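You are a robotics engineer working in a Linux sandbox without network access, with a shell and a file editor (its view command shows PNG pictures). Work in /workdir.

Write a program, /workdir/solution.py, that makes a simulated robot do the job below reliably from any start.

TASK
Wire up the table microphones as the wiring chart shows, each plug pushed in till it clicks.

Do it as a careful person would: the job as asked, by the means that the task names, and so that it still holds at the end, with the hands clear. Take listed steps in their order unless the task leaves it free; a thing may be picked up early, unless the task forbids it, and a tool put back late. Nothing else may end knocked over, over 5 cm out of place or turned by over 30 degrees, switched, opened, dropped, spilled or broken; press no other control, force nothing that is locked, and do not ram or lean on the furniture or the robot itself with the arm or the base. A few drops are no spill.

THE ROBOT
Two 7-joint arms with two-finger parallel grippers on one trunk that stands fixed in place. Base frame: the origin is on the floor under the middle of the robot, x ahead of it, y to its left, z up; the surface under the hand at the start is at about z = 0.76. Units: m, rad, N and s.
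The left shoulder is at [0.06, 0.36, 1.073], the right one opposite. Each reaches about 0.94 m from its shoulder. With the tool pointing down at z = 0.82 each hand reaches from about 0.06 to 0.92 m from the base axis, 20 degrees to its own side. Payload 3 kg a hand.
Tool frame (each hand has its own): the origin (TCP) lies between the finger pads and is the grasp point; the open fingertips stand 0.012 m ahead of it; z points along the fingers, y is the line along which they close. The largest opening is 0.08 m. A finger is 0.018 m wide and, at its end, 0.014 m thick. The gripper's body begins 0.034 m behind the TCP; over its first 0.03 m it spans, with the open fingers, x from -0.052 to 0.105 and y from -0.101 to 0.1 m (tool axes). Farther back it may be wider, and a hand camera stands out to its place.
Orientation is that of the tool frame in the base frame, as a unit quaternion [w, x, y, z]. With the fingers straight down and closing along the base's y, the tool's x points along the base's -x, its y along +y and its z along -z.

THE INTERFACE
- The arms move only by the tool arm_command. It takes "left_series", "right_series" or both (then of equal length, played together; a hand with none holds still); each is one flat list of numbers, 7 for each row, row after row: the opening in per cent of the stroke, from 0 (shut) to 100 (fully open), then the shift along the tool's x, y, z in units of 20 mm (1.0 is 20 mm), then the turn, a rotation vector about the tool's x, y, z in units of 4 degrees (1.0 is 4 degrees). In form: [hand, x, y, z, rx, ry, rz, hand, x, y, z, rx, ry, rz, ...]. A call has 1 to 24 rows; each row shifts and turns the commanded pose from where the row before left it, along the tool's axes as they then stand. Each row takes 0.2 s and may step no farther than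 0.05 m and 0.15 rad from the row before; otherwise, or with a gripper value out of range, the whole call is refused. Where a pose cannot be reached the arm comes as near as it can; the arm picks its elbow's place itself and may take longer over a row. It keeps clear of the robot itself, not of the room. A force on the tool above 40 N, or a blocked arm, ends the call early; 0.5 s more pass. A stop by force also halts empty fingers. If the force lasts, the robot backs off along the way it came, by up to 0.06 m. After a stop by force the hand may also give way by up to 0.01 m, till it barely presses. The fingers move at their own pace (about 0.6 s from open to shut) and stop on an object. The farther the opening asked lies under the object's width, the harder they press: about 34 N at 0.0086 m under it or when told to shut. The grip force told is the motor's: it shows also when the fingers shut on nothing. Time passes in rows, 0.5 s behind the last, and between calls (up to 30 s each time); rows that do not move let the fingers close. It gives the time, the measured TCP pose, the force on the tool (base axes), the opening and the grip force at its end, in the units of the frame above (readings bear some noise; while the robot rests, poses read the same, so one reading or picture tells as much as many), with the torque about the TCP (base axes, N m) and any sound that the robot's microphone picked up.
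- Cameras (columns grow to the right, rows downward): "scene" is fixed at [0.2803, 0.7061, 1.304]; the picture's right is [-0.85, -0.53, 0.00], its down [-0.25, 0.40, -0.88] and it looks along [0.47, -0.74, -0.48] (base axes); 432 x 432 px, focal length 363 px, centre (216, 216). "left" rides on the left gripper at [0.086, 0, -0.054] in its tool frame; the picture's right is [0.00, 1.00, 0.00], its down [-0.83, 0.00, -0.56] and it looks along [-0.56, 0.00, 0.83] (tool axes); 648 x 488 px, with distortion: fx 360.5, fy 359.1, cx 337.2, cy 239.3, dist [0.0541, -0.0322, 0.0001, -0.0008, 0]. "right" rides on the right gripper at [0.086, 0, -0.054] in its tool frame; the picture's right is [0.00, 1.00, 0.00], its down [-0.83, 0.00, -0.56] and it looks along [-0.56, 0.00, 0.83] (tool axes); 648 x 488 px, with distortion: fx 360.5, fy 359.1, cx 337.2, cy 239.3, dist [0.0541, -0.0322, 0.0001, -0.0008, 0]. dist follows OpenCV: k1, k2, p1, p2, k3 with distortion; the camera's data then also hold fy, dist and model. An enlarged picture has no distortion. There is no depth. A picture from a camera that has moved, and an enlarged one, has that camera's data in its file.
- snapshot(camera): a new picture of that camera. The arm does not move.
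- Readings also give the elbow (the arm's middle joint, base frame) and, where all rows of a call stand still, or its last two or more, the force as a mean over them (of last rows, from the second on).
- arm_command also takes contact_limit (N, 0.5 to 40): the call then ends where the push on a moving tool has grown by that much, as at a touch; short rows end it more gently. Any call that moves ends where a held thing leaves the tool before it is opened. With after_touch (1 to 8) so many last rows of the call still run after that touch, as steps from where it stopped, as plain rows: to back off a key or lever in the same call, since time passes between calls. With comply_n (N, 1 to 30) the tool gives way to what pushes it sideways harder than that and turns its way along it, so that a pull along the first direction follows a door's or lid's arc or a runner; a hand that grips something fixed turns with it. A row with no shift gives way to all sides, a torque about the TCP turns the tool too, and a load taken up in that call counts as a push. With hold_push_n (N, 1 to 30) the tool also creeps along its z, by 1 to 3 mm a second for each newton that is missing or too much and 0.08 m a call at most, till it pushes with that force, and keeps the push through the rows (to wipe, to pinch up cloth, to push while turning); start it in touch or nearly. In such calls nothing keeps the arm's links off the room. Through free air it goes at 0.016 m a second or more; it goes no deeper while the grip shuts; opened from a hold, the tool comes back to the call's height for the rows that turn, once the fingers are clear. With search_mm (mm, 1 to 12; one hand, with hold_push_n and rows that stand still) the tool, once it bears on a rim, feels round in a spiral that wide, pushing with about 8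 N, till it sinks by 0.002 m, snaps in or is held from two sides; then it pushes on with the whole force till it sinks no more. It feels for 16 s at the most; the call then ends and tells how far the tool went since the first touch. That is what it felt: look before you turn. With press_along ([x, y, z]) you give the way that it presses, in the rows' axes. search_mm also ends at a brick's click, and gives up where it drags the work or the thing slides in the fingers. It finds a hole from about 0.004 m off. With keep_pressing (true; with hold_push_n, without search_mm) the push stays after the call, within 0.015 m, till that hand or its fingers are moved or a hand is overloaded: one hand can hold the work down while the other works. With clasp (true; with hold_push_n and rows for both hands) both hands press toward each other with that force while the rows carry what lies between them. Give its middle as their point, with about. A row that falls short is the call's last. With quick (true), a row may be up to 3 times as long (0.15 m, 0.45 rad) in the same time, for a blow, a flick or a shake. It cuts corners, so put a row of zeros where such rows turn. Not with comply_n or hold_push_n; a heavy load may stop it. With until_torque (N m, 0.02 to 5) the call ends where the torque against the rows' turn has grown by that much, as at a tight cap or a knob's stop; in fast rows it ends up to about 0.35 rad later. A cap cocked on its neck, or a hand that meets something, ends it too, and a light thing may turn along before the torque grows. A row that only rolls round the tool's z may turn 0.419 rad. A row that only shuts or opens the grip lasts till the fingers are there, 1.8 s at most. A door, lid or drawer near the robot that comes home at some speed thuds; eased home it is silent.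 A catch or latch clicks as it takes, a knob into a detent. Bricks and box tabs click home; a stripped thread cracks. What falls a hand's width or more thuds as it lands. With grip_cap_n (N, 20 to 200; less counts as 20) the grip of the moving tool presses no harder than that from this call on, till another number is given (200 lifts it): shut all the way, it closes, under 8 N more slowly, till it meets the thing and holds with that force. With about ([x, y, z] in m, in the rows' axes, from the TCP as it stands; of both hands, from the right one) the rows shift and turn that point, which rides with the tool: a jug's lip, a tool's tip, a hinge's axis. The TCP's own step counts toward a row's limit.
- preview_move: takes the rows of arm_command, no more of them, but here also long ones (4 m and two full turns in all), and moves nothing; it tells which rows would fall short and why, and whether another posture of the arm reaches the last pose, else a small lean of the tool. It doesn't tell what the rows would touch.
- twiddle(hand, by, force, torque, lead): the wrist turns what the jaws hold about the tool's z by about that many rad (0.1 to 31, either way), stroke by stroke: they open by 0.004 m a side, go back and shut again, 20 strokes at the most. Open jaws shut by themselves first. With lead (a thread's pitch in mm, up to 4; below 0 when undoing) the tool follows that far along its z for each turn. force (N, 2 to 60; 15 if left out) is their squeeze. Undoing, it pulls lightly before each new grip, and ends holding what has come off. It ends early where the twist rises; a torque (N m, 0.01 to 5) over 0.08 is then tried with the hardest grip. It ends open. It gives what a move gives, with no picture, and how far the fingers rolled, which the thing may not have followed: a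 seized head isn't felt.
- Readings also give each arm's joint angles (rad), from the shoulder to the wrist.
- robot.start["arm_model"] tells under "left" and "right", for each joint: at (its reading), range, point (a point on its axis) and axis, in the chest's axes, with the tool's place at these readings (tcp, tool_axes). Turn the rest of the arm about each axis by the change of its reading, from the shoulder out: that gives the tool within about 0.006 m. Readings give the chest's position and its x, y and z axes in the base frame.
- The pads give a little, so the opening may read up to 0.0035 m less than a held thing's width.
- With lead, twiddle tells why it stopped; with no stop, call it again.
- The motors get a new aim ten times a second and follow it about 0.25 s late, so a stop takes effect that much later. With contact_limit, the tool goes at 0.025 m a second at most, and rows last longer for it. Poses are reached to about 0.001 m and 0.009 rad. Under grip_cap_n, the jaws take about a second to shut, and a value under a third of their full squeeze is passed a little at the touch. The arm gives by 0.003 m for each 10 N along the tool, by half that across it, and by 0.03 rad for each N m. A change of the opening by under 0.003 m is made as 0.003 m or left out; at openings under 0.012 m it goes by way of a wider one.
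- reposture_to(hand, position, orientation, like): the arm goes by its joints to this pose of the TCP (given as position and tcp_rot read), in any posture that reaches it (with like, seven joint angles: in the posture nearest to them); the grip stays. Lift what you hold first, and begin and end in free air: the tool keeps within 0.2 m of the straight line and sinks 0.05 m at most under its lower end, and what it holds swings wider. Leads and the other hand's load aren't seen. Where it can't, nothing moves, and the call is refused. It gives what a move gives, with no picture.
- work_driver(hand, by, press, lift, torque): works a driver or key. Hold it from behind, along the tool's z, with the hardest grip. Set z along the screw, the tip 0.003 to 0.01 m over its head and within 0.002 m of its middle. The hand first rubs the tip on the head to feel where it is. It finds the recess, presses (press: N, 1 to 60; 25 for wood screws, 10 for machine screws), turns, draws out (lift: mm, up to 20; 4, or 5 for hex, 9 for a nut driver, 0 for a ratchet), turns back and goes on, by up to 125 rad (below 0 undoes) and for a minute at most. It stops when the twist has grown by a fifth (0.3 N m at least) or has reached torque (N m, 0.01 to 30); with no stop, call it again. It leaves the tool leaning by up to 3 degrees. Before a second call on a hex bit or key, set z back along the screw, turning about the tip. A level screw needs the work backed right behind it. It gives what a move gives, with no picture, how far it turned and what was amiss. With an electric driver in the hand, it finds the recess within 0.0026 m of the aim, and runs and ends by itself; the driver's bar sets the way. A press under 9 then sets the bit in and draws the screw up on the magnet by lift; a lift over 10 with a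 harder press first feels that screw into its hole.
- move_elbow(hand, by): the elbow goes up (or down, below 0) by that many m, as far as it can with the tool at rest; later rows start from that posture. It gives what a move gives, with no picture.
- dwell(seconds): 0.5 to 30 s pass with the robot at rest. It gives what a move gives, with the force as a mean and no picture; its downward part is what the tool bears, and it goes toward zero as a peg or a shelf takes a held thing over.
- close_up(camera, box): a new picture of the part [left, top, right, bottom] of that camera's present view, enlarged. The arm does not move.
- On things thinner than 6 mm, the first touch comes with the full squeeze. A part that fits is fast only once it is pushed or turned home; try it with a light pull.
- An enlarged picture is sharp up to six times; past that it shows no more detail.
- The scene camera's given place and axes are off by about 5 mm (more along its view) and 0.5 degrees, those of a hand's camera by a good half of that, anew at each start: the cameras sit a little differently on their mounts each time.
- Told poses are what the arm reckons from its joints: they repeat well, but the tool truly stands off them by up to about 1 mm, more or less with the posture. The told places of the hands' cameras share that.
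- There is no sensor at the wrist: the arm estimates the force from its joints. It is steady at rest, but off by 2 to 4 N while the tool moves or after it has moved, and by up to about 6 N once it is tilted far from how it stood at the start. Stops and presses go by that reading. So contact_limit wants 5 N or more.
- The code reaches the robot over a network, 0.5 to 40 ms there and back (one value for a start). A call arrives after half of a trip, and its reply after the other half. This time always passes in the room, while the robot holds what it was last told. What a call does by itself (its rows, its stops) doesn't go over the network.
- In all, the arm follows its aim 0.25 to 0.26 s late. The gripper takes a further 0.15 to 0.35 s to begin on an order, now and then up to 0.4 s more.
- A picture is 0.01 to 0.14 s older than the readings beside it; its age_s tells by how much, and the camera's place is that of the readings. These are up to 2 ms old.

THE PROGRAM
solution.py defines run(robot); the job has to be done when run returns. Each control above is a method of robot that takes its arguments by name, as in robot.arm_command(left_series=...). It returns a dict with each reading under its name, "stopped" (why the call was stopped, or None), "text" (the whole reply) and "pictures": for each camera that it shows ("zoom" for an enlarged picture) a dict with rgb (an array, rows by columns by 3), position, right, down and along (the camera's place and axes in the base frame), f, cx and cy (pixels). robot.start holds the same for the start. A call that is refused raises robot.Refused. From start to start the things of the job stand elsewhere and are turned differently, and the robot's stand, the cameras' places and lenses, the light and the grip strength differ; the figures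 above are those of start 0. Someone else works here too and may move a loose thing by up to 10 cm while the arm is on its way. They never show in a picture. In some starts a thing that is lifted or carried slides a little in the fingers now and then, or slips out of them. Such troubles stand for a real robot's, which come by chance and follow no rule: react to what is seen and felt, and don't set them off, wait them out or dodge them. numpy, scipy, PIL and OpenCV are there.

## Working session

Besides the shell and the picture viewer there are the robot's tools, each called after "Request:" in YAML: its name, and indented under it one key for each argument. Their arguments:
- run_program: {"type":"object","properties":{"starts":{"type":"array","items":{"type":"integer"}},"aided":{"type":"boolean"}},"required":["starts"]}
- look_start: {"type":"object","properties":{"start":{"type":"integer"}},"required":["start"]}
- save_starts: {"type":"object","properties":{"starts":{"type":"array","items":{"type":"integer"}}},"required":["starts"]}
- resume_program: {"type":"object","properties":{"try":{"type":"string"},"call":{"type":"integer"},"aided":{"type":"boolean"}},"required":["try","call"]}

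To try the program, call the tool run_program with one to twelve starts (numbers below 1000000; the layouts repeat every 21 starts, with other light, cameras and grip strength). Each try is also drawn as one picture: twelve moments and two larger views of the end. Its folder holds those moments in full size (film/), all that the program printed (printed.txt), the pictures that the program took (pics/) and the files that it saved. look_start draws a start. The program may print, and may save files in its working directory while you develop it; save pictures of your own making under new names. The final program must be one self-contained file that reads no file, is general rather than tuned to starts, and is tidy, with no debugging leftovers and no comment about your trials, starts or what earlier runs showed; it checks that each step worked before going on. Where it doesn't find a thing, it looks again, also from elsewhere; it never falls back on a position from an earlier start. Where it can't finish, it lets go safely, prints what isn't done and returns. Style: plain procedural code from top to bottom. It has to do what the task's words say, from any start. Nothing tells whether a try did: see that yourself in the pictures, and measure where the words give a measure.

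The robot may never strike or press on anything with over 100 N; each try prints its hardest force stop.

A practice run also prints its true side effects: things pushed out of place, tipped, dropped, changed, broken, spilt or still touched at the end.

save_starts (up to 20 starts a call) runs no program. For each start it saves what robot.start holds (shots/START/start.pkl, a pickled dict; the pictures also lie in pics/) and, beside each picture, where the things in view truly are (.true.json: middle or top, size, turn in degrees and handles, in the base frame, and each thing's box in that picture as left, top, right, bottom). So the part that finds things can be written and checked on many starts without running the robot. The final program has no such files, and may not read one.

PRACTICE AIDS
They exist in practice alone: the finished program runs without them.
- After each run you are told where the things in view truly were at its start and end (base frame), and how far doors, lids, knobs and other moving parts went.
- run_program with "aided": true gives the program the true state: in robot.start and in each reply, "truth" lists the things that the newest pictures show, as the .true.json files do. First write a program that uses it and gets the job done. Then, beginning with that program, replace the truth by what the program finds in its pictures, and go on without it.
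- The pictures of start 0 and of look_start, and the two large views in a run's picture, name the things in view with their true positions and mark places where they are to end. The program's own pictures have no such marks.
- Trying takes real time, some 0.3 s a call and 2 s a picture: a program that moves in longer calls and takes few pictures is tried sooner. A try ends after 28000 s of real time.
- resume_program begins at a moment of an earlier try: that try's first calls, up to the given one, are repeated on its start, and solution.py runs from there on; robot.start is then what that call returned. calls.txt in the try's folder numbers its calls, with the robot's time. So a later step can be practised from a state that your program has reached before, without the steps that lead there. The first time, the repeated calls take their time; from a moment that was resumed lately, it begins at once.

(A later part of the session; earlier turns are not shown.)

```bash
cd /workdir; cat src/f_plug.py
```

```text
# ---------------------------------------------------------------- handling a plug

# A grip: the hand's tilt, its roll and its turn against the plug, how far behind the body's middle it
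# takes the plug, how far the fingertips stay over the table, and how much it is disliked.
Grip = namedtuple('Grip', 'tilt roll turn back lift dislike')
UPRIGHT_GRIPS = [Grip(20, 0, 0, 0.005, 0.0055, 0.0), Grip(10, 0, 0, 0.004, 0.0055, 0.4)]
LOW_GRIPS = [Grip(30, 0, 0, 0.011, 0.004, 0.6), Grip(30, 0, 0, 0.015, 0.002, 1.2)]
# A rolled hand reaches nearer to a seat, and a turned one spares the wrist; they only serve to move a plug.
MOVING_GRIPS = UPRIGHT_GRIPS + [Grip(10, 0, 180, 0.002, 0.0055, 0.8)] + [
    Grip(10, roll, turn, 0.003, 0.006, 1.0 + turn / 400) for roll in (10, -10) for turn in (0, 180)]
# Where a plug is tried at its socket: how far left of and above the place that was seen.
TRIES = [(0, 0), (0, -0.001), (0, 0.001), (0.001, 0), (-0.001, 0), (0, -0.0023), (0, 0.0023)]
FINGERTIP_EDGE = np.array([-0.009, 0.0, 0.012])
# In a squeeze: how far beside the plug's axis the fingers are, and how far the seat's top is over the lower one.
SQUEEZE_ASIDE, SQUEEZE_RISE = 0.0138, TABLE_Z + SEAT_SIZE[2] - LOW_Z - 0.001


def grip_stance(plug, grip):
    heading, tilt = plug['heading'] + grip.turn, np.radians(grip.tilt)
    rise = grip.lift + 0.012 * np.cos(tilt) + 0.009 * np.sin(tilt) - BODY_HEIGHT / 2
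    return plug['place'] + tool_axes(heading, 0, grip.roll) @ [grip.back, 0, -rise], heading, grip.tilt, grip.roll


def holding_stance(held, plug):
    """Where the hand stands when the plug that it holds lies like this one."""
    heading, tilt = plug['heading'] + held['turn'], held['tilt'] + plug.get('nose up', 0) * np.cos(np.radians(held['turn']))
    point = plug['place'] - tool_axes(heading, tilt) @ held['middle']
    return point, wrist_heading(held['hand'], point, heading), tilt, 0.0


def still_holds(held):
    return state['now'][held['hand'] + '_opening'] > held['width'] - 0.003


def let_go(hand, colour):
    set_fingers(hand, BODY_WIDTH[colour] + 0.012)
    state['held'] = None
    withdraw(hand)


def roll_over(hand):
    """Turns a plug that was taken on its narrow side, as low as the hand can, so that it falls flat when let go."""
    point, heading, *_ = stance(hand)
    state['tipped'] *= -1
    angles = heading, 10, 56 * state['tipped'] * np.sign(ahead(heading)[1])
    high = at_height(point, TABLE_Z + 0.012 - (HAND_OUTLINE @ tool_axes(*angles)[2]).min())
    while way_room([(high, heading, 10, 0), (high, *angles)]) < 0.01:
        high[0] -= 0.01
    go(hand, [(high, heading, 10, 0), (high, *angles)], 0.02)
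    set_fingers(hand, 0.024)
    go(hand, [(at_height(high, TRAVEL_Z), heading, 10)])


def reach_for(hand, plug, grip):
    """Brings the open fingers down on both sides of a plug; gives the plug as seen from close by, or None."""
    for _ in range(3):
        # The gap beside the plug is too narrow for a neighbour's cord to get in.
        state['opening'][hand] = BODY_WIDTH[plug['colour']] + 0.0045 + 0.0002 * abs(grip.roll)
        point, *angles = grip_stance(plug, grip)
        if not travel(hand, point + 0.05 * UP, *angles):
            break
        view = look(hand)
        dbg_keep(view, 'hover')
        seen = fit_plug(view, plug, (0.011, 0.011, 0, 14, 0))
        dbg('  hover', hand, plug['colour'], 'fit', seen['fit'], 1000 * (seen['place'] - plug['place'])[:2], seen['heading'] - plug['heading'])
        point, heading, *angles = grip_stance(seen, grip)
        plug, angles = seen, (wrist_heading(hand, point, heading), *angles)
        if seen['fit'] < 0.27 or hand_room(point, *angles) < 0:
            break
        go(hand, [(point + 0.02 * UP, *angles)], 0.02)
        go(hand, [(point, *angles)], 0.005, contact_limit=9)
        if stance(hand)[0][2] < point[2] + 0.002 and settle(hand, point, *angles):
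            return seen
        dbg('  landed', 1000 * (stance(hand)[0] - point)[2])
        # A finger has come down on a neighbour: opening the hand slides that aside.
        shift(hand, -0.0015 * UP)
        set_fingers(hand, state['opening'][hand] + 0.04)
        withdraw(hand)
    return None


def pick_up(hand, plug, grip):
    """Takes a plug off the table; gives how it sits in the hand, or None."""
    colour, seen = plug['colour'], reach_for(hand, plug, grip)
    if seen:
        set_fingers(hand, 0.0)
        point, axes = tool_pose(hand)
        held = {'hand': hand, 'colour': colour, 'middle': (seen['place'] - point) @ axes * [1, 0, 1],
                'tilt': stance(hand)[2], 'turn': grip.turn, 'width': state['now'][hand + '_opening']}
        dbg('  gripped', held['width'], 1000 * held['middle'], stance(hand), force_on(hand))
        if -0.0024 < held['width'] - BODY_WIDTH[colour] < 0.0015:
            state['held'] = held
            shift(hand, (CARRY_Z - point[2]) * UP)
            if still_holds(held):
                return held
        elif abs(held['width'] - BODY_HEIGHT) < 0.002:
            dbg('  ROLL OVER')
            roll_over(hand)
            return None
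        let_go(hand, colour)
    state['failed'].append((plug['place'], grip))
    return None


def carry(held, plug):
    """Takes the held plug to this place, round or over whatever is between; tells whether it arrived."""
    hand = held['hand']
    here, there = stance(hand), holding_stance(held, plug)
    lowest = OVER_LOOPS_Z if any(plug_in(socket)['place'][2] > LOW_Z for socket in state['wired']) else CARRY_Z
    toward = (there[0] - here[0]) / np.linalg.norm(there[0] - here[0])
    ways = []
    for level, back in ((lowest, 0), (lowest, 0.02), (lowest, 0.05), (OVER_LOOPS_Z, 0), (TRAVEL_Z, 0)):
        # A high lift goes aslant, so as not to draw the cord taut.
        lifted = (at_height(here[0] + 0.4 * (level - CARRY_Z) * toward, max(level, here[0][2])), *here[1:])
        over = (at_height(there[0], max(level, there[0][2])), *there[1:])
        turned = [((lifted[0] + over[0]) / 2 - [back, 0, 0], *there[1:])] if back else []
        ways.append([here, lifted, *turned, over, there])
    need = min(0.008, hand_room(*here) - 0.001, hand_room(*there) - 0.001)
    way = next((way for way in ways if way_room(way) >= need), ways[-1])
    dbg('  carry way', [w is way for w in ways].index(True), way_room(way))
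    return not go(hand, way[1:], 0.02)['stopped'] and still_holds(held)


def peeling(plug, other, hand=None):
    """The way of a plug as its lead is peeled off the table till it hangs free; with a hand given, within its easy reach.

    The plug's nose goes up, so that the cord takes no set where it leaves the boot.
    """
    heading, angles = heading_of(plug['place'] - other['place']), np.radians([0, 10, 25, 45, 65, 90, 90])
    top = other['place'] + 0.042 * ahead(heading)
    if hand:
        top[:2] = min(top[0], 0.63), max(top[1] * SIDE[hand], 0.08) * SIDE[hand]
    rises = 0.31 * np.sin(angles) + [0, 0, 0, 0, 0, 0, 0.05]
    return [{'place': plug['place'] + (1 - np.cos(angle)) * (top - plug['place']) + rise * UP, 'heading': heading,
             'nose up': 30 * min(angle, 1)} for angle, rise in zip(angles, rises)]


def lay_down(held):
    """Lowers the held plug onto the table where it is, or nearer to the robot where there is no room, and lets go."""
    hand = held['hand']
    point, *angles = stance(hand)
    low = at_height(point, PLUG_Z + 0.0012 - (tool_axes(*angles) @ held['middle'])[2])
    while hand_room(low, *angles) < 0.003:
        low[0] -= 0.01
    if still_holds(held):
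        go(hand, [(at_height(low, point[2]), *angles), (at_height(low, min(point[2], low[2] + 0.02)), *angles)], 0.02)
        go(hand, [(low, *angles)], 0.005, contact_limit=8)
    let_go(hand, held['colour'])


def depth_in(held, socket):
    """How far the held plug's tip is past a socket's mouth."""
    point, axes = tool_pose(held['hand'])
    touching = plug_in(socket, TIP_LENGTH[held['colour']])
    return (point + axes @ held['middle'] - touching['place']) @ ahead(touching['heading'])


def ease_off(hand, inward):
    """Takes the push off a hand, whose arm has given under it."""
    shift(hand, 0.0002 * min(force_on(hand) @ inward, 0) * inward)


def start_plug(held, socket):
    """Feels the held plug's tip into a socket, and pushes on if that is in the heavy stack; tells whether it went in."""
    hand, length, axes = held['hand'], TIP_LENGTH[held['colour']], level_axes(unit_of(socket)['heading'])
    inward, rim = axes[:, 0], -0.0025 if socket in STACK_SOCKETS else -0.0005
    state['clicked'] = False
    if carry(held, plug_in(socket, length + 0.011)):
        dbg_look(hand, 'before')
        for left, up in TRIES:
            before = plug_in(socket, length + 0.004)
            before['place'] += axes @ [0, left, up]
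            if not (still_holds(held) and settle(hand, *holding_stance(held, before))):
                break
            shift(hand, (0.004 + length) * inward, 0.001, contact_limit=7)
            depth = depth_in(held, socket)
            dbg('   touch', 1000 * depth, 1000 * left, 1000 * up, np.round(force_on(hand) @ axes, 1), state['clicked'])
            inside = depth > rim + 0.0022
            if socket in STACK_SOCKETS and (inside or depth > 0.0011):
                push_on(hand, inward, force_on(hand) @ inward, 20, length + 0.004 - depth)
                inside = depth_in(held, socket) > 0.003
                ease_off(hand, inward)
            if state['clicked'] or inside:
                unit_of(socket)['place'] = unit_of(socket)['place'] + left * axes[:, 1]
                return True
            rim = max(rim, depth)
            shift(hand, -(depth + 0.005) * inward, 0.003)
        shift(hand, -0.03 * inward, 0.005)
    dbg('  LAY DOWN')
    return False


def push_on(hand, inward, unloaded, force, free_way):
    """Pushes in short steps till a click, this force, or the end of the way; tells whether it met anything."""
    begin, push, allowed_for, met, limit = stance(hand)[0], 0.0, 0.0, False, free_way
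    # A tilted hand gives way upward under a push, which would cock the plug in its socket.
    rise = 0.000075 * np.sin(np.radians(2 * stance(hand)[2]))
    for _ in range(16):
        gone = (stance(hand)[0] - begin) @ inward
        if push > 8 and not met:
            met, limit = True, gone + 0.0065
        if state['clicked'] or push > force or gone >= limit:
            break
        stopped = shift(hand, 0.002 * inward - rise * (push - allowed_for) * UP)['stopped']
        allowed_for, push = push, unloaded - force_on(hand) @ inward
        dbg('     push', 1000 * (stance(hand)[0] - begin) @ inward, push, state['clicked'])
        if stopped:
            break
    return met


def work_in(hand, axes, unloaded):
    """Pushes harder and harder on a plug's shoulders while leading its tail round, which frees a cocked plug."""
    begin, inward, aside = stance(hand)[0], axes[:, 0], np.zeros(3)
    for step in range(12):
        if state['clicked'] or (stance(hand)[0] - begin) @ inward > 0.006:
            break
        missing = 14 + 0.7 * step - (unloaded - force_on(hand) @ inward)
        before, aside = aside, axes @ [0, 0.002 * np.sin(step * np.pi / 2), 0.0007 + 0.002 * np.cos(step * np.pi / 2)]
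        shift(hand, aside - before + np.clip(missing / 5000, -0.001, 0.0015) * inward)
        dbg('     push', 1000 * (stance(hand)[0] - begin) @ inward, unloaded - force_on(hand) @ inward, state['clicked'])
    shift(hand, -aside)


def tap(hand, inward, run_up):
    """Draws the fingers back and brings them forward briskly; the lagging arm turns back a centimetre short of its aim."""
    shift(hand, -run_up * inward, 0.007)
    point, *angles = stance(hand)
    follow(hand, [(point + reach * inward, *angles) for reach in (0, 0.047, 0.002, run_up - 0.008)])


def push_shoulders(held, socket):
    """Lets go of a plug in the stack, so that it can set itself straight, and pushes on its shoulders.

    Where the stack slides away from that, the plug gets a tap, which the stack's own mass stands against.
    """
    hand, unit, home = held['hand'], unit_of(socket), plug_in(socket)['place']
    axes, angles = level_axes(unit['heading']), (stance(hand)[1], 20, 0)
    inward, (point, tool) = axes[:, 0], tool_pose(hand)
    reach = BODY_LENGTH / 2 * inward + tool_axes(*angles) @ FINGERTIP_EDGE
    behind = at_height(point + tool @ held['middle'], home[2]) - reach - 0.006 * inward
    set_fingers(hand, held['width'] + 0.007)
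    go(hand, [(behind, *angles)], 0.005)
    settle(hand, behind, *angles)
    set_fingers(hand, BOOT_WIDTH + 0.001)
    dbg('  SHOULDERS'); dbg_look(hand, 'shoulders')
    run_up, gone = 0.025, -np.inf
    for attempt in range(7):
        unloaded = force_on(hand) @ inward
        # Where the fingers meet nothing soon, the plug has dropped out.
        if state['clicked'] or not push_on(hand, inward, unloaded, 8, 0.028 if attempt else 0.013):
            break
        if attempt == 0:
            work_in(hand, axes, unloaded)
        ease_off(hand, inward)
        before, gone = gone, (stance(hand)[0] + reach - home) @ inward
        if state['clicked'] or gone + np.linalg.norm(unit['place'] - unit['first place']) > 0.036:
            break
        if gone - before < 0.004:
            run_up = max(run_up - 0.004, 0.014)
        tap(hand, inward, run_up)
        dbg('  TAP', 1000 * gone, 1000 * run_up, state['clicked'])


def push_home(held, socket):
    """Pushes a started plug home in the stack; tells whether it is in the socket."""
    if not state['clicked']:
        push_shoulders(held, socket)
    let_go(held['hand'], held['colour'])
    return state['clicked'] or not measure_socket(held['hand'], socket)


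def leave_started(held, socket):
    """Puts a started plug deep enough into a seat to stay there, and lets go."""
    inward = ahead(unit_of(socket)['heading'])
    for _ in range(3):
        if depth_in(held, socket) < 0.0055:
            shift(held['hand'], 0.003 * inward, 0.001)
            dbg('   deeper', 1000 * depth_in(held, socket), np.round(force_on(held['hand']) @ inward, 1))
    ease_off(held['hand'], inward)
    let_go(held['hand'], held['colour'])


def squeeze_stance(plug, aside, step):
    """A hand set across a seat's face, and its opening, after so many steps of a squeeze.

    One fingertip is beside the plug's boot, the other on the seat's top.
    """
    axes = level_axes(plug['heading'])
    low = plug['place'] + axes @ [-0.0175 + 0.0022 * step, aside, 0.001]
    high = plug['place'] + axes @ [0.0565 - 0.0016 * step, aside, 0.001 + SQUEEZE_RISE]
    angles = plug['heading'] + 90, 0, -np.degrees(np.arcsin(SQUEEZE_RISE / np.linalg.norm(high - low)))
    return ((low + high) / 2 - 0.012 * tool_axes(*angles)[:, 2], *angles), np.linalg.norm(high - low)


def see_started(hand, plug, side):
    """Looks at a plug that stands in a seat; gives it as if it stood straight and how far its tail is left of that, or None."""
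    axes = level_axes(plug['heading'])
    there, state['opening'][hand] = squeeze_stance(plug, side * SQUEEZE_ASIDE, 0)
    travel(hand, there[0] + 0.045 * UP, *there[1:])
    view = look(hand)
    dbg_keep(view, 'side')
    seen = fit_plug(view, plug, (0.012, 0.007, 0, 11, 0))
    along, left, _ = (seen['place'] - plug['place']) @ axes
    lean = np.sin(np.radians(seen['heading'] - plug['heading']))
    mouth = left + (BODY_LENGTH / 2 + 0.005) * lean
    dbg('  side', hand, 'fit', seen['fit'], 1000 * along, 1000 * mouth, seen['heading'] - plug['heading'])
    if seen['fit'] < 0.29:
        return None
    return {**plug, 'place': plug['place'] + axes @ [along, mouth - np.clip(mouth, -0.0012, 0.0012), 0]}, -(BODY_LENGTH + 0.005) * lean


def squeeze(hand, plug, side, tail, press):
    """Draws a started plug in with one finger, while the other bears on the seat's top with this force."""
    aside = side * (SQUEEZE_ASIDE + min(side * tail, 0))
    wide, _ = squeeze_stance(plug, side * (SQUEEZE_ASIDE + 0.003 + max(1.6 * side * tail, 0)), 0)
    there, _ = squeeze_stance(plug, aside, 0)
    go(hand, [(wide[0] + 0.03 * UP, *wide[1:]), (wide[0] + 0.003 * UP, *wide[1:])], 0.012)
    settle(hand, there[0] + 0.003 * UP, *there[1:])
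    unloaded = force_on(hand)[2]
    shift(hand, -0.007 * UP, 0.003)
    for _ in range(5):
        missing = press - (force_on(hand)[2] - unloaded)
        if missing < 1.5:
            break
        shift(hand, -min(missing / 1800, 0.004) * UP, 0.003)
    for step in range(1, 11):
        later, opening = squeeze_stance(plug, aside, step)
        stopped = play(hand, [row_between(opening, there, later), row_between(opening, later, later)])['stopped']
        there = later
        point, axes = tool_pose(hand)
        fingertip = point + axes @ [0, state['now'][hand + '_opening'] / 2, 0.012]
        dbg('    ', step, np.round(1000 * (fingertip - plug['place']) @ level_axes(plug['heading']), 1), np.round(force_on(hand) @ level_axes(plug['heading']), 1), state['now'][hand + '_grasp_force'], 'SNAP' if state['clicked'] else '')
        if state['clicked'] or stopped or (fingertip - plug['place']) @ ahead(plug['heading']) > -0.002:
            break
    set_fingers(hand, state['now'][hand + '_opening'] + 0.006)
    withdraw(hand)


def squeeze_home(socket):
    """Squeezes a started plug home in a seat, which would slide away from a plain push.

    Tells whether a plug is seen in the socket.
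    """
    plug, inner = plug_in(socket, 0.006), -np.sign(unit_of(socket)['sockets'][socket][1])
    there, _ = squeeze_stance(plug, inner * SQUEEZE_ASIDE, 0)
    hand = min(SIDE, key=lambda hand: (not reaches(hand, *there), hand != state['working']))
    for press in (13, 16, 18, 18):
        seen = see_started(hand, plug, inner)
        if not seen:
            return False
        plug, tail = seen
        # The finger goes on the side that the plug leans to, and so sets it straight.
        outer, _ = squeeze_stance(plug, -inner * (SQUEEZE_ASIDE + 0.008), 0)
        side = -inner if inner * tail < -0.001 and hand_room(outer[0] + 0.01 * UP, *outer[1:]) > 0.003 else inner
        dbg('   squeeze', 'inner' if side == inner else 'OUTER', 1000 * tail * side)
        squeeze(hand, plug, side, tail, press)
        if state['clicked']:
            return True
    return see_started(hand, plug, inner) is not None


def rake(hand, begin, end):
    state['failed'].append((begin, None))
    state['opening'][hand] = 0.0
    if travel(hand, begin + 0.02 * UP, 0, 20) and not shift(hand, -0.02 * UP, 0.004, contact_limit=9)['stopped']:
        shift(hand, end - begin, 0.005, contact_limit=9)
    withdraw(hand)
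```

```bash
cd /workdir; sed -n 88,150p src/g_plan.py; cat src/d_leads.py
```

```text
    least = min(max(rooms.values(), default=0), -0.004)
    return {way: np.clip(0.006 - room, 0, 0.01) / (0.008 if socket in STACK_SOCKETS else 0.003)
            for way, room in rooms.items() if room >= least}


def cheapest_grip(plug, allowed):
    """Cost, hand and grip of the best way to take a plug, out of the allowed hands and grips."""
    options, doubt = [(np.inf, None, None)], 7 * under_loop(plug['place']) + 5 * ('guessed' in plug)
    failed = [grip for place, grip in state['failed'] if grip and np.linalg.norm(place - plug['place']) < 0.012]
    for grip in dict.fromkeys(grip for _, grip in allowed):
        there = grip_stance(plug, grip)
        hands = [hand for hand in SIDE if (hand, grip) in allowed and reaches(hand, *there)]
        room = hand_room(*there) if hands else 0
        if room > 0.002:
            cost = (grip.dislike + crowding(plug.get('raked from', plug), grip) + max(0.006 - room, 0) / 0.004
                    + 3.5 * (len(failed) + failed.count(grip)) + doubt)
            options += [(cost + allowed[hand, grip] + 0.3 * (hand != state['working']), hand, grip) for hand in hands]
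    return min(options, key=lambda option: option[0])


def trailed(plug, begin, end):
    """Where a lead's loose plug comes to lie when the other end of its cord is taken from one place to another."""
    place, heading = plug['place'], plug['heading']
    for share in np.linspace(0.2, 1, 5):
        away = at_height(place - begin - share * (end - begin), 0)
        pulled = np.linalg.norm(away) - (CORD_LENGTH + 0.015)
        if pulled > 0:
            turn = wrap(heading_of(away) - heading)
            place, heading = place - pulled * ahead(heading + 0.6 * turn), heading + turn * min(pulled / 0.08, 1)
    return {**plug, 'place': place, 'heading': heading}


def cheapest_plugging(plug, other, pair):
    """The best way to put one of a lead's plugs into an open socket of a pair: cost, socket, hand and grip."""
    steps = [(np.inf, None)]
    for socket, partner in (pair, pair[::-1]):
        home = plug_in(socket)
        if 'socket' in plug or socket in state['wired'] or (home['place'][2] > LOW_Z and partner not in state['wired']):
            continue
        cost, hand, grip = cheapest_grip(plug, state['allowed'][socket])
        if 'socket' not in other and cost < np.inf:
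            bend = home['place'] - 0.06 * ahead(home['heading'])
            span = np.linalg.norm((other['place'] - bend)[:2])
            rest = trailed(other, boot_end(plug), bend + 0.04 * (bend - other['place']) / span)
            # The stiff cord shoves a plug that lies too near.
            shove = max(0.22 - span, 0)
            rest['place'] = rest['place'] + 0.7 * shove * ahead(heading_of(other['place'] - bend))
            falls = shove > 0.01 and rest['place'][0] - 0.5 * shove < TABLE_EDGE_X + 0.055
            crossed = (rest['place'][1] - home['place'][1]) * (plug_in(partner)['place'][1] - home['place'][1]) < 0
            doubled = (other['place'] - plug['place']) @ (other['place'] - home['place']) < 0
            swept = np.vstack([np.linspace(rest['place'], end, 30) for end in (other['place'], bend)])
            hooks = np.clip(2.5 - apart_from_others(pair, swept) / 0.01, 0, 1)
            cost += (25 * max(0.24 - span, 0) + 40 * shove + 4 * max(span - 0.28, 0) + 2 * crossed + 20 * doubled + 7 * hooks + 12 * falls
                     + min(cheapest_grip(rest, state['allowed'][partner])[0], 2.5 + cheapest_grip(rest, FOR_MOVING)[0], 8))
        steps.append((cost, socket, hand, grip))
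    return min(steps, key=lambda step: step[0])


def ease_of(plugs, pair):
    return min(cheapest_plugging(*plugs, pair)[0], cheapest_plugging(*plugs[::-1], pair)[0])


def can_carry(hand, grip, way):


# ---------------------------------------------------------------- plugs and cords

PLUG_Z, CORD_LENGTH, LEAD_SPAN = 0.7665, 0.284, 0.322
BODY_LENGTH, BODY_HEIGHT, BOOT_LENGTH, BOOT_WIDTH = 0.026, 0.013, 0.010, 0.009
BODY_WIDTH = {'blue': 0.016, 'white': 0.016, 'red': 0.013}
TIP_LENGTH = {'blue': 0.013, 'white': 0.009, 'red': 0.014}
FULL_LEVEL = {'blue': 60.0, 'white': 110.0, 'red': 60.0}
MAP_CORNER, MAP_END, MAP_GRAIN = np.array([0.48, -1.0]), np.array([0.92, 0.80]), 0.001


def plug_in(socket, short_by=0.0):
    """The plug as it stands in a socket."""
    unit = unit_of(socket)
    return {'colour': unit['sockets'][socket][0], 'heading': unit['heading'], 'socket': socket,
            'place': socket_place(unit, socket) - (BODY_LENGTH / 2 + short_by) * ahead(unit['heading'])}


def boot_end(plug):
    return plug['place'] - (BODY_LENGTH / 2 + BOOT_LENGTH) * ahead(plug['heading'])


def obstacles():
    """The units and the plugs in them as boxes: middle, axes and half sizes."""
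    boxes = [(unit['place'] + unit['size'][0] / 2 * ahead(unit['heading']), level_axes(unit['heading']),
              np.array(unit['size']) * [0.5, 0.5, 1]) for unit in state['units'].values()]
    for plug in map(plug_in, state['wired']):
        boxes.append((plug['place'] - BOOT_LENGTH / 2 * ahead(plug['heading']), level_axes(plug['heading']),
                      np.array([0.020, 0.012, 0.009])))
    return boxes


def box_corners(half):
    return np.array([[x, y, z] for x in (-1, 1) for y in (-1, 1) for z in (-1, 1)]) * half


def mark_colours(view):
    """Adds to a picture from above how much each colour stands out in narrow things on the table."""
    view['free'] = clear_of_fingers(view)
    for middle, axes, half in obstacles():
        corners = middle + box_corners(half) @ axes.T
        corners[:, 2] = np.maximum(corners[:, 2], TABLE_Z + 0.012)
        if abs(middle[1] - view['origin'][1]) < 0.5:
            cv2.fillConvexPoly(view['free'], cv2.convexHull(project(view, corners).astype(np.int32)), 0)
    for colour, full in FULL_LEVEL.items():
        level = blur(colour_level(view['rgb'], colour), 0.7)
        view[colour] = cv2.morphologyEx(level, cv2.MORPH_TOPHAT, np.ones((41, 41), np.uint8)) / full
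    return view


def map_strip(views, places):
    """Whether each place is unseen, and how strongly the nearest picture shows each colour there.

    The lamps' reflections are white too, but they move with the camera: white has to show in two pictures.
    """
    pixels, blank = [project(view, places) for view in views], np.zeros(places.shape[:2])
    distances = [np.where(sample(view['free'], seen) > 0.99, np.linalg.norm(places - view['origin'], axis=-1), 9)
                 for view, seen in zip(views, pixels)]
    order = np.argsort(distances + [blank + 5], axis=0)[:2]
    layers = [order[0] == len(views)]
    for colour in FULL_LEVEL:
        levels = np.array([sample(view[colour], seen) for view, seen in zip(views, pixels)] + [blank])
        first, second = np.take_along_axis(levels, order, 0)
        layers.append(np.where(order[1] < len(views), np.minimum(first, second), first) if colour == 'white' else first)
    return np.float32(layers)


def map_table(views):
    """Maps from above of each colour, of the wide things of each colour, and of all cords and plugs."""
    x, y = np.meshgrid(*(np.arange(a, b, MAP_GRAIN) for a, b in zip(MAP_CORNER, MAP_END)), indexing='ij')
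    strips = np.array_split(np.dstack([x, y, np.full_like(x, PLUG_Z - 0.002)]), 30, axis=1)
    table = dict(zip(['unseen', *FULL_LEVEL], np.concatenate([map_strip(views, strip) for strip in strips], axis=2)))
    for colour in FULL_LEVEL:
        table['wide', colour] = cv2.morphologyEx(table[colour], cv2.MORPH_OPEN,
                                                 cv2.getStructuringElement(cv2.MORPH_ELLIPSE, (9, 9)))
    table['cords'] = np.minimum(np.max([table[colour] for colour in FULL_LEVEL], axis=0), 1)
    table['plugs'] = np.minimum(np.max([table['wide', colour] for colour in FULL_LEVEL], axis=0), 1)
    return table


def map_at(layer, places):
    return sample(state['table'][layer], (places[..., 1::-1] - MAP_CORNER[::-1]) / MAP_GRAIN)


def plug_pattern(colour):
    """Points round a plug, along it and across, and how much of its colour each should show."""
    along, across = (a.ravel() for a in np.meshgrid(np.arange(-0.039, 0.034, 0.002), np.arange(-0.014, 0.0141, 0.002)))
    width = np.select([along > BODY_LENGTH / 2, along > -BODY_LENGTH / 2, along > -BODY_LENGTH / 2 - BOOT_LENGTH],
                      [-1, BODY_WIDTH[colour] + 0.001, 0.008], 0.005)
    shown = np.clip((width / 2 - np.abs(across)) / 0.003 + 0.5, 0, 1)
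    if colour == 'white':
        shown[(along > BODY_LENGTH / 2) & (along < BODY_LENGTH / 2 + TIP_LENGTH[colour]) & (np.abs(across) < 0.007)] = 0.5
    return along, across, (shown - shown.mean()) / np.linalg.norm(shown - shown.mean())


def find_plugs(colour):
    """What looks like a plug of this colour on the table, best seen first."""
    along, across, pattern = plug_pattern(colour)

    def best_fit(place, heading, shifts, turns):
        x, y, turn = (a.reshape(-1, 1) for a in np.meshgrid(place[0] + shifts, place[1] + shifts, heading + turns))
        cos, sin = np.cos(np.radians(turn)), np.sin(np.radians(turn))
        values = map_at(colour, np.stack([x + along * cos - across * sin, y + along * sin + across * cos], -1))
        values -= values.mean(1, keepdims=True)
        fit = values @ pattern / np.sqrt((values ** 2).sum(1) + 0.004 * len(pattern))
        return (x.flat[fit.argmax()], y.flat[fit.argmax()]), turn.flat[fit.argmax()], fit.max()

    wide = blur(state['table']['wide', colour], 4)
    wide[:int((TABLE_EDGE_X - 0.015 - MAP_CORNER[0]) / MAP_GRAIN)] = 0
    found = []
    for cell in np.argwhere((wide == ndimage.maximum_filter(wide, 13)) & (wide > 0.25)):
        place, heading, fit = best_fit(MAP_CORNER + MAP_GRAIN * cell, 0, np.arange(-0.009, 0.01, 0.003), np.arange(0, 360, 10))
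        if fit > 0.55:
            place, heading, fit = best_fit(place, heading, np.arange(-0.003, 0.0031, 0.00075), np.arange(-9, 10, 1.5))
            found.append({'colour': colour, 'place': at_height(place, PLUG_Z), 'heading': wrap(heading), 'fit': fit})
    plugs = []
    for plug in sorted(found, key=lambda plug: -plug['fit']):
        if plug['fit'] > 0.65 and all(np.linalg.norm(plug['place'] - other['place']) > 0.015 for other in plugs):
            plugs.append(plug)
    return plugs[:12]


def follow_cord(plug):
    """The likeliest ways of the cord that leaves a plug: for each length near a cord's, points, last headings and costs."""
    step, turns = 0.005, np.arange(-24, 25, 6)
    ways, headings, costs = boot_end(plug)[None, None, :2], np.array([plug['heading'] + 180.0]), np.zeros(1)
    ends = []
    for length in np.arange(step, CORD_LENGTH + 0.03, step):
        parent, turn = np.repeat(np.arange(len(costs)), len(turns)), np.tile(turns, len(costs))
        headings = headings[parent] + turn
        points = ways[parent, -1] + step * np.column_stack([np.cos(np.radians(headings)), np.sin(np.radians(headings))])
        # A cord that leaves a socket hangs in the air at first, and shows a little off its place.
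        unsure = 'socket' in plug and length < 0.03
        costs = costs[parent] + (turn / 20) ** 2 + np.clip(1 - map_at(plug['colour'], points), 0, 0.1 if unsure else 1)
        order = np.argsort(costs)
        cells = np.round(points[order] / 0.002) @ [1e3, 1e6] + headings[order] % 360 // 12
        keep = order[np.sort(np.unique(cells, return_index=True)[1])[:900]]
        ways, headings, costs = np.concatenate([ways[parent[keep]], points[keep, None]], 1), headings[keep], costs[keep]
        if length > CORD_LENGTH - 0.03:
            ends.append((ways, headings, costs + ((length - CORD_LENGTH) / 0.008) ** 2))
    return ends


def best_way(cord, other=None):
    """The cost and the points of a cord's likeliest way, to another plug if one is given."""
    best = (np.inf, None)
    for ways, headings, costs in cord:
        if other:
            costs = (costs + np.linalg.norm(ways[:, -1] - boot_end(other)[:2], axis=1) / 0.002
                     + (wrap(headings - other['heading']) / 20) ** 2)
        if costs.min() < best[0]:
            best = (costs.min(), ways[costs.argmin()])
    return best


def pairings(plugs, costs, limit):
    """All ways to pair off these plugs, with their cost; two plugs that are left over cost as much as the limit."""
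    if not plugs:
        return [(0.0, [])]
    first, *rest = plugs
    ways = [(cost + limit / 2, pairs) for cost, pairs in pairings(rest, costs, limit)]
    for other in rest:
        if costs[first, other] < limit:
            ways += [(cost + costs[first, other], pairs + [(first, other)])
                     for cost, pairs in pairings([plug for plug in rest if plug != other], costs, limit)]
    return ways


def find_leads(colour, socket=None, limit=36):
    """The leads of a colour from the far left to the near right, one that hangs from this socket first.

    Each has its two plugs, its cord's points, and by how much this pairing beats any other.
    """
    plugs = ([plug_in(socket)] if socket else []) + find_plugs(colour)
    cords = [follow_cord(plug) for plug in plugs]
    ways = [[best_way(cord, plug) for plug in plugs] for cord in cords]
    costs = np.array([[cost for cost, _ in row] for row in ways]).reshape(len(plugs), len(plugs))
    doubt = np.array([40 * max(0.85 - plug.get('fit', 1), 0) for plug in plugs])
    costs = np.minimum(costs, costs.T) + doubt + doubt[:, None]
    (least, pairs), *others = sorted(pairings(list(range(len(plugs))), costs, limit))
    leads = [{'plugs': (plugs[a], plugs[b]), 'cord': min(ways[a][b], ways[b][a], key=lambda way: way[0])[1],
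              'margin': next(cost for cost, rival in others if (a, b) not in rival) - least, 'cost': costs[a, b]}
             for a, b in pairs]
    if colour != 'blue':
        return sorted(leads, key=lambda lead: ('socket' not in lead['plugs'][0], lead['cost']))[:1]
    return sorted(leads, key=lambda lead: ('socket' not in lead['plugs'][0], -lead['cord'].sum(1).mean()))


def half_seen_leads(colour, socket=None):
    """The likeliest lead of which only one plug shows; the other one is taken to lie where its cord ends."""
    leads = []
    for plug in [plug_in(socket)] if socket else find_plugs(colour):
        cost, cord = best_way(follow_cord(plug))
        heading = heading_of(cord[-1] - cord[-2])
        place = at_height(cord[-1], PLUG_Z) + (BOOT_LENGTH + BODY_LENGTH / 2) * ahead(heading)
        if cost < 45 and place[0] > TABLE_EDGE_X:
            leads.append({'plugs': (plug, {'colour': colour, 'place': place, 'heading': heading, 'guessed': True}),
                          'cord': cord, 'margin': 0.0, 'cost': cost})
    return sorted(leads, key=lambda lead: lead['cost'])[:1]


def fit_plug(view, plug, spans):
    """Moves a plug till its outline fits a close picture.

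    Spans: how far it may be off along, across and up (m), in heading and in pitch (degrees).
    """
    corners = box_corners(np.array([BODY_LENGTH, BODY_WIDTH[plug['colour']], BODY_HEIGHT]) / 2)
    axes, chance = level_axes(plug['heading']), np.random.default_rng(0)

    def outlines(changes):
        turns = Rotation.from_euler('ZY', changes[:, 3:] * [1, -1], degrees=True).as_matrix()
        return project(view, plug['place'] + (changes[:, None, :3] + corners @ turns.transpose(0, 2, 1)) @ axes.T)

    level = blur(colour_level(view['rgb'], plug['colour']), 1.0)
    near = project(view, plug['place'] + chance.uniform(-0.012, 0.012, (400, 3)) * [1, 1, 0])
    level = np.minimum(level / max(0.8 * np.percentile(sample(level, near), 85), 0.5 * FULL_LEVEL[plug['colour']]), 1)
    best, spans = np.zeros(5), np.array(spans, float)
    for shrink, reach in ((1, 5.0), (0.5, 3.5), (0.25, 2.5), (0.15, 2.0), (0.08, 2.0)):
        changes = np.clip(best + shrink * spans * chance.uniform(-1, 1, (2000, 5)), -spans, spans)
        hull = cv2.convexHull(outlines(best[None])[0].astype(np.float32), returnPoints=False).ravel()
        begin = outlines(changes)[:, hull]
        run = np.roll(begin, -1, 1) - begin
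        length = np.linalg.norm(run, axis=-1)
        outward = (np.stack([run[..., 1], -run[..., 0]], -1) / length[..., None])[:, :, None]
        edge = begin[:, :, None] + run[:, :, None] * np.linspace(0.06, 0.94, 9)[:, None]
        soft = blur(level, reach / 2.5)
        step = (sample(soft, edge - reach * outward) - sample(soft, edge + reach * outward)).mean(-1)
        fit = (step * length).sum(1) / length.sum(1)
        best = changes[np.argsort(-fit)[:15]].mean(0)
    return {**plug, 'place': plug['place'] + axes @ best[:3], 'heading': plug['heading'] + best[3],
            'pitch': best[4], 'fit': fit.max()}
```

```bash
cd /workdir; cat src/a_base.py src/e_moves.py
```

```text
"""Wires up the table microphones.

Headings are in degrees about the vertical (0 is straight ahead).  A hand's tilt is how far its
fingers lean toward its heading; its camera is on the side that it leans away from.
"""
from collections import namedtuple
from itertools import product

import cv2
import numpy as np
from scipy import ndimage
from scipy.optimize import least_squares
from scipy.spatial.distance import cdist
from scipy.spatial.transform import Rotation

TABLE_Z, TABLE_EDGE_X = 0.760, 0.545
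UP = np.array([0.0, 0.0, 1.0])
SIDE = {'left': 1, 'right': -1}
SHOULDER = {'left': np.array([0.06, 0.36, 1.073]), 'right': np.array([0.06, -0.36, 1.073])}
ROWS = 22

state = {}


# ---------------------------------------------------------------- geometry

def ahead(heading):
    a = np.radians(heading)
    return np.array([np.cos(a), np.sin(a), 0.0])


def leftward(heading):
    return ahead(heading + 90)


def wrap(angle):
    return (angle + 180) % 360 - 180


def heading_of(vector):
    return np.degrees(np.arctan2(vector[1], vector[0]))


def at_height(point, z):
    return np.array([point[0], point[1], z])


def tool_axes(heading, tilt, roll=0.0):
    return Rotation.from_euler('ZXY', [heading, roll, 180 - tilt], degrees=True).as_matrix()


def level_axes(heading):
    return np.column_stack([ahead(heading), leftward(heading), UP])


# ---------------------------------------------------------------- the arms

def call(name, **arguments):
    reply = getattr(state['robot'], name)(**arguments)
    state['now'] = {**state['now'], **reply}
    state['clicked'] |= any(line.startswith('heard') and 'snap' in line for line in reply['text'].split('\n'))
    return reply


def tool_pose(hand):
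    w, x, y, z = state['now'][hand + '_tcp_rot']
    return np.array(state['now'][hand + '_position'], float), Rotation.from_quat([x, y, z, w]).as_matrix()


def wrist_middle(hand, point):
    return heading_of(point - SHOULDER[hand]) - 44 * SIDE[hand]


def wrist_heading(hand, point, heading):
    """The heading, give or take whole turns, that lies nearest the middle of the wrist's range."""
    return wrist_middle(hand, point) + wrap(heading - wrist_middle(hand, point))


def reaches(hand, point, heading, tilt, roll=0.0):
    pointing = tool_axes(heading, tilt, roll)[:, 2]
    wrist = point - 0.207 * pointing - SHOULDER[hand]
    stretch = np.hypot(wrist @ pointing, np.linalg.norm(np.cross(wrist, pointing)) - 0.088)
    return stretch < 0.695 and abs(wrap(heading - wrist_middle(hand, point))) < 158


def stance(hand):
    """Place, heading, tilt and roll of a hand."""
    point, axes = tool_pose(hand)
    heading = heading_of(axes[:, 1]) - 90
    heading = state['heading'][hand] + wrap(heading - state['heading'][hand])
    tilt = np.arctan2(axes[:, 2] @ ahead(heading), -axes[:, 0] @ ahead(heading))
    return point, heading, np.degrees(tilt), np.degrees(np.arcsin(axes[2, 1]))


def row_between(opening, begin, end):
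    axes = tool_axes(*begin[1:])
    turn = Rotation.from_matrix(axes.T @ tool_axes(*end[1:])).as_rotvec(degrees=True)
    return [min(opening / 0.0008, 100), *(axes.T @ (end[0] - begin[0]) / 0.02), *(turn / 4)]


def between(begin, end, share):
    return tuple(a + (b - a) * share for a, b in zip(begin, end))


def play(hand, rows, **options):
    for first in range(0, len(rows), ROWS):
        series = [float(value) for row in rows[first:first + ROWS] for value in row]
        reply = call('arm_command', **{hand + '_series': series}, **options)
        state['heading'][hand] = stance(hand)[1]
        if reply['stopped'] or 'out of reach' in reply['text']:
            dbg('   stopped', hand, (reply['stopped'] or 'SHORT ' + reply['text'].split('out of reach')[1][40:])[:150], stance(hand))
            break
    return reply


def follow(hand, way, **options):
    return play(hand, [row_between(state['opening'][hand], *ends) for ends in zip(way, way[1:])], **options)


def go(hand, stances, step=0.045, **options):
    """Moves a hand through stances, slowly where it goes down among things; with no roll given, the fingertips are level."""
    way = [stance(hand)]
    for end in stances:
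        begin, end = way[-1], (*end, 0.0)[:4]
        turn = np.linalg.norm(np.subtract(end[1:], begin[1:]))
        sinking = min(begin[0][2], TRAVEL_Z) - end[0][2]
        count = max(1, int(np.ceil(max(np.linalg.norm(end[0] - begin[0]) / step, sinking / 0.014, turn / 7.5))))
        way += [between(begin, end, (k + 1) / count) for k in range(count)]
    return follow(hand, way, **options)


def glide(hand, end):
    """Moves a hand to a stance so smoothly that what hangs from it does not begin to swing."""
    begin, phase = stance(hand), np.linspace(0, 1, ROWS + 1)[1:]
    legs = 1 + int(max(np.linalg.norm(end[0] - begin[0]) / 0.48, np.linalg.norm(np.subtract(end[1:], begin[1:])) / 85))
    shares = (np.arange(legs)[:, None] + phase - np.sin(2 * np.pi * phase) / (2 * np.pi)).ravel() / legs
    return follow(hand, [begin] + [between(begin, end, share) for share in shares])


def shift(hand, by, step=0.02, **options):
    point, *angles = stance(hand)
    return go(hand, [(point + by, *angles)], step, **options)


def settle(hand, point, *angles):
    """Corrects the hand till it stands as asked; tells whether it came near."""
    for _ in range(3):
        if np.linalg.norm(stance(hand)[0] - point) > 0.0004:
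            go(hand, [(point, *angles)], 0.015)
    return np.linalg.norm(stance(hand)[0] - point) < 0.002


def set_fingers(hand, opening):
    state['opening'][hand] = min(opening, 0.08)
    return play(hand, [[state['opening'][hand] / 0.0008, 0, 0, 0, 0, 0, 0]])


def force_on(hand):
    return np.array(state['now'][hand + '_force'], float)


def start(robot):
    state.update(robot=robot, now=dict(robot.start), heading={hand: 0.0 for hand in SIDE}, working=None,
                 opening={hand: 0.08 for hand in SIDE}, mount={hand: CAMERA_MOUNT for hand in SIDE},
                 wired=[], latched={}, failed=[], tipped=1, snags=0, clicked=False, held=None)
    state['first view'] = {hand: make_view(hand, robot.start['pictures'][hand]) for hand in SIDE}


# ---------------------------------------------------------------- moving and looking

TRAVEL_Z, OVER_LOOPS_Z, CARRY_Z = 0.90, 0.882, 0.82
PLAIN_POSTURE = [0.0, -0.5, 0.0, 2.7, 0.0, 0.95, 0.0]
# Points on a hand in its tool frame: fingers, body, the nose on its front and the camera behind.
HAND_OUTLINE = np.array(
    [(x, y, z) for x in (-0.009, 0.009) for y, z in ((-0.045, -0.025), (-0.028, 0.012), (0, 0.012), (0.028, 0.012), (0.045, -0.025))]
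    + [(x, y, z) for y in np.linspace(-0.101, 0.101, 15) for x, z in (
        (-0.03, -0.07), (-0.017, -0.034), (-0.006, -0.034), (0.006, -0.034), (0.017, -0.034), (0.0215, -0.046), (0.026, -0.058), (0.03, -0.07))]
    + [(x, y, z) for x in (-0.03, 0, 0.03) for y in (-0.101, -0.088, 0.088, 0.101) for z in (-0.085, -0.10)]
    + [(-0.052, y, -0.046) for y in (-0.01, 0.01)]
    + [(x, y, z) for y in (-0.02, 0, 0.02) for x, z in ((0.08, -0.034), (0.105, -0.064), (0.06, -0.06))])
# Where along the table each hand stops to look at the units.
UNIT_STATIONS = {'right': (-0.52, -0.25), 'left': (0.0, 0.26)}
# How far to each side of the row's middle a plug may be laid.
TABLE_SPAN = {'left': 0.73, 'right': -0.68}


def hand_room(point, *angles):
    """The least distance between a hand in this stance and the obstacles; below 0 where they overlap."""
    outline = point + HAND_OUTLINE @ tool_axes(*angles).T
    middles, axes, halves = state['obstacles']
    outside = np.abs((outline - middles[:, None]) @ axes) - halves[:, None]
    return (np.linalg.norm(np.maximum(outside, 0), axis=-1) + np.minimum(outside.max(-1), 0)).min()


def way_room(stances):
    return min(hand_room(*between(*ends, share)) for ends in zip(stances, stances[1:]) for share in np.linspace(0, 1, 16))


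def note_obstacles():
    state['obstacles'] = [np.array(column) for column in zip(*obstacles())]


def table_end(hand):
    return np.mean([unit['first place'][1] for unit in state['units'].values()]) + TABLE_SPAN[hand]


def withdraw(hand, **options):
    """Lifts a hand straight up, its fingers as they are, till it is over all cords."""
    return shift(hand, max(TRAVEL_Z - stance(hand)[0][2], 0.01) * UP, 0.025, **options)


def parking_place(hand):
    return np.array([0.40, 0.38 * SIDE[hand], 1.0])


def wound_up(hand):
    """Whether an arm's upper arm has crept round, or its wrist has flipped over."""
    joints = state['now'][hand + '_joint angles']
    return abs(joints[2]) > 0.75 or abs(joints[4]) > 1.9


def unwind(hand):
    """Draws a hand back into free air, and takes it from there to its parking place in the plain posture."""
    dbg('  UNWIND', hand, state['now'][hand + '_joint angles'], stance(hand))
    point, *angles = stance(hand)
    high = at_height(point, max(point[2], 1.0))
    if go(hand, [(high, *angles), (np.minimum(high, [0.55, np.inf, np.inf]), *angles)])['stopped']:
        return
    try:
        call('reposture_to', hand=hand, position=parking_place(hand).tolist(), orientation=[0, 0, 1, 0], like=PLAIN_POSTURE)
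        state['heading'][hand] = 0.0
    except state['robot'].Refused as refusal:
        print('The arm stays as it is:', refusal)


def route(here, there):
    """The stances on a way over the top of whatever is between two of them."""
    level = max(TRAVEL_Z, min(here[0][2], there[0][2]))
    return [(at_height(point, level), *angles) for point, *angles in (here, there) if point[2] < level - 0.005] + [there]


def travel(hand, point, heading, tilt, roll=0.0):
    """Takes an empty hand to a stance; tells whether it arrived."""
    if state['working'] not in (None, hand):
        park(state['working'])
    state['working'] = hand
    for again in (False, True):
        if again or wound_up(hand):
            unwind(hand)
        if go(hand, route(stance(hand), (point, wrist_heading(hand, point, heading), tilt, roll)))['stopped']:
            state['snags'] += 1
            set_fingers(hand, 0.012)
            withdraw(hand, contact_limit=12)
            return False
        if np.linalg.norm(stance(hand)[0] - point) < 0.012:
            return True
    return False


def park(hand):
    state['working'] = None
    travel(hand, parking_place(hand), 0, 0)
    state['working'] = None


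def survey_units():
    """Finds all units; where one is missed, looks again from other places."""
    views = []
    park('left')
    for x, z, aside in ((0.62, 0.925, 0.0), (0.58, 0.95, 0.10), (0.65, 0.91, -0.10)):
        for hand, stops in UNIT_STATIONS.items():
            seen = []
            for y in stops:
                travel(hand, np.array([x, y + aside, z]), 0, 22)
                seen.append(look(hand))
            calibrate(hand, seen + [state['first view'][hand]])
            views += seen
        state['units'] = find_units(views)
        if state['units']:
            for unit in state['units'].values():
                fit_unit(unit, views)
                unit['first place'] = unit['place']
            note_obstacles()
            for view in views: dbg_keep(view, 'unit')
            return True
    return False


def scan_table(hands, aside=0.0):
    """Maps the table in front of these hands."""
    views = []
    for hand in sorted(hands, key=lambda hand: hand != state['working']):
        state['opening'][hand] = 0.08
        last = table_end(hand) - 0.17 * SIDE[hand]
        stops = sorted(np.linspace(0, last, 1 + int(np.ceil(abs(last) / 0.205))), reverse=True)
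        for y in stops if stance(hand)[0][1] > np.mean(stops) else stops[::-1]:
            travel(hand, np.array([0.655, y + aside * SIDE[hand], 1.0]), 0, -18)
            view = look(hand)
            dbg_keep(view, 'over')
            views.append(mark_colours(view))
    state['table'] = map_table(views)


def measure_socket(hand, socket):
    """Looks at a socket from close by and moves its unit to what is seen; tells whether it was found."""
    unit, state['opening'][hand] = unit_of(socket), 0.028
    for back, aside in ((0.05, 0.0), (0.07, 0.02), (0.06, -0.03), (0.05, 0.04)):
        if aside < 0:
            travel(hand, np.array([0.60, socket_place(unit, socket)[1], 0.94]), 0, 22)
            follow_unit(look(hand), socket)
        point = socket_place(unit, socket) + level_axes(unit['heading']) @ [-back, aside, 0.07]
        while hand_room(point, unit['heading'], 20) < 0.008:
            point += 0.003 * (UP - ahead(unit['heading']))
        travel(hand, point, unit['heading'], 20)
        view = look(hand)
        dbg_keep(view, 'socket')
        ray = plate_ray(view, unit, socket, 0.022)
        if ray is not None:
            was = dict(unit)
            for _ in range(2):
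                mouth = view['origin'] + ray * (unit['sockets'][socket][2] - view['origin'][2]) / ray[2]
                unit['place'] = unit['place'] + mouth - socket_place(unit, socket)
                unit['heading'] = face_heading(view, unit)
                unit['place'] = unit['place'] + mouth - socket_place(unit, socket)
                finer = plate_ray(view, unit, socket, 0.004)
                ray = ray if finer is None else finer
            note_obstacles()
            dbg('  socket', socket, hand, 'moved', 1000 * (mouth - socket_place(was, socket))[:2], 'turned', unit['heading'] - was['heading'])
            return True
    return False


def check_sockets():
    """Looks along the units, and strikes the sockets that show empty off the wired ones."""
    for hand in sorted(SIDE, key=lambda hand: hand != state['working']):
        for y in UNIT_STATIONS[hand][::-1]:
            travel(hand, np.array([0.62, y, 0.925]), 0, 22)
            view = look(hand)
            dbg_keep(view, 'end')
            for socket in state['wired'][:]:
                if abs(plug_in(socket)['place'][1] - y) < 0.2 and plate_ray(view, unit_of(socket), socket) is not None:
                    dbg('EMPTY', socket)
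                    state['wired'].remove(socket)
    note_obstacles()
```

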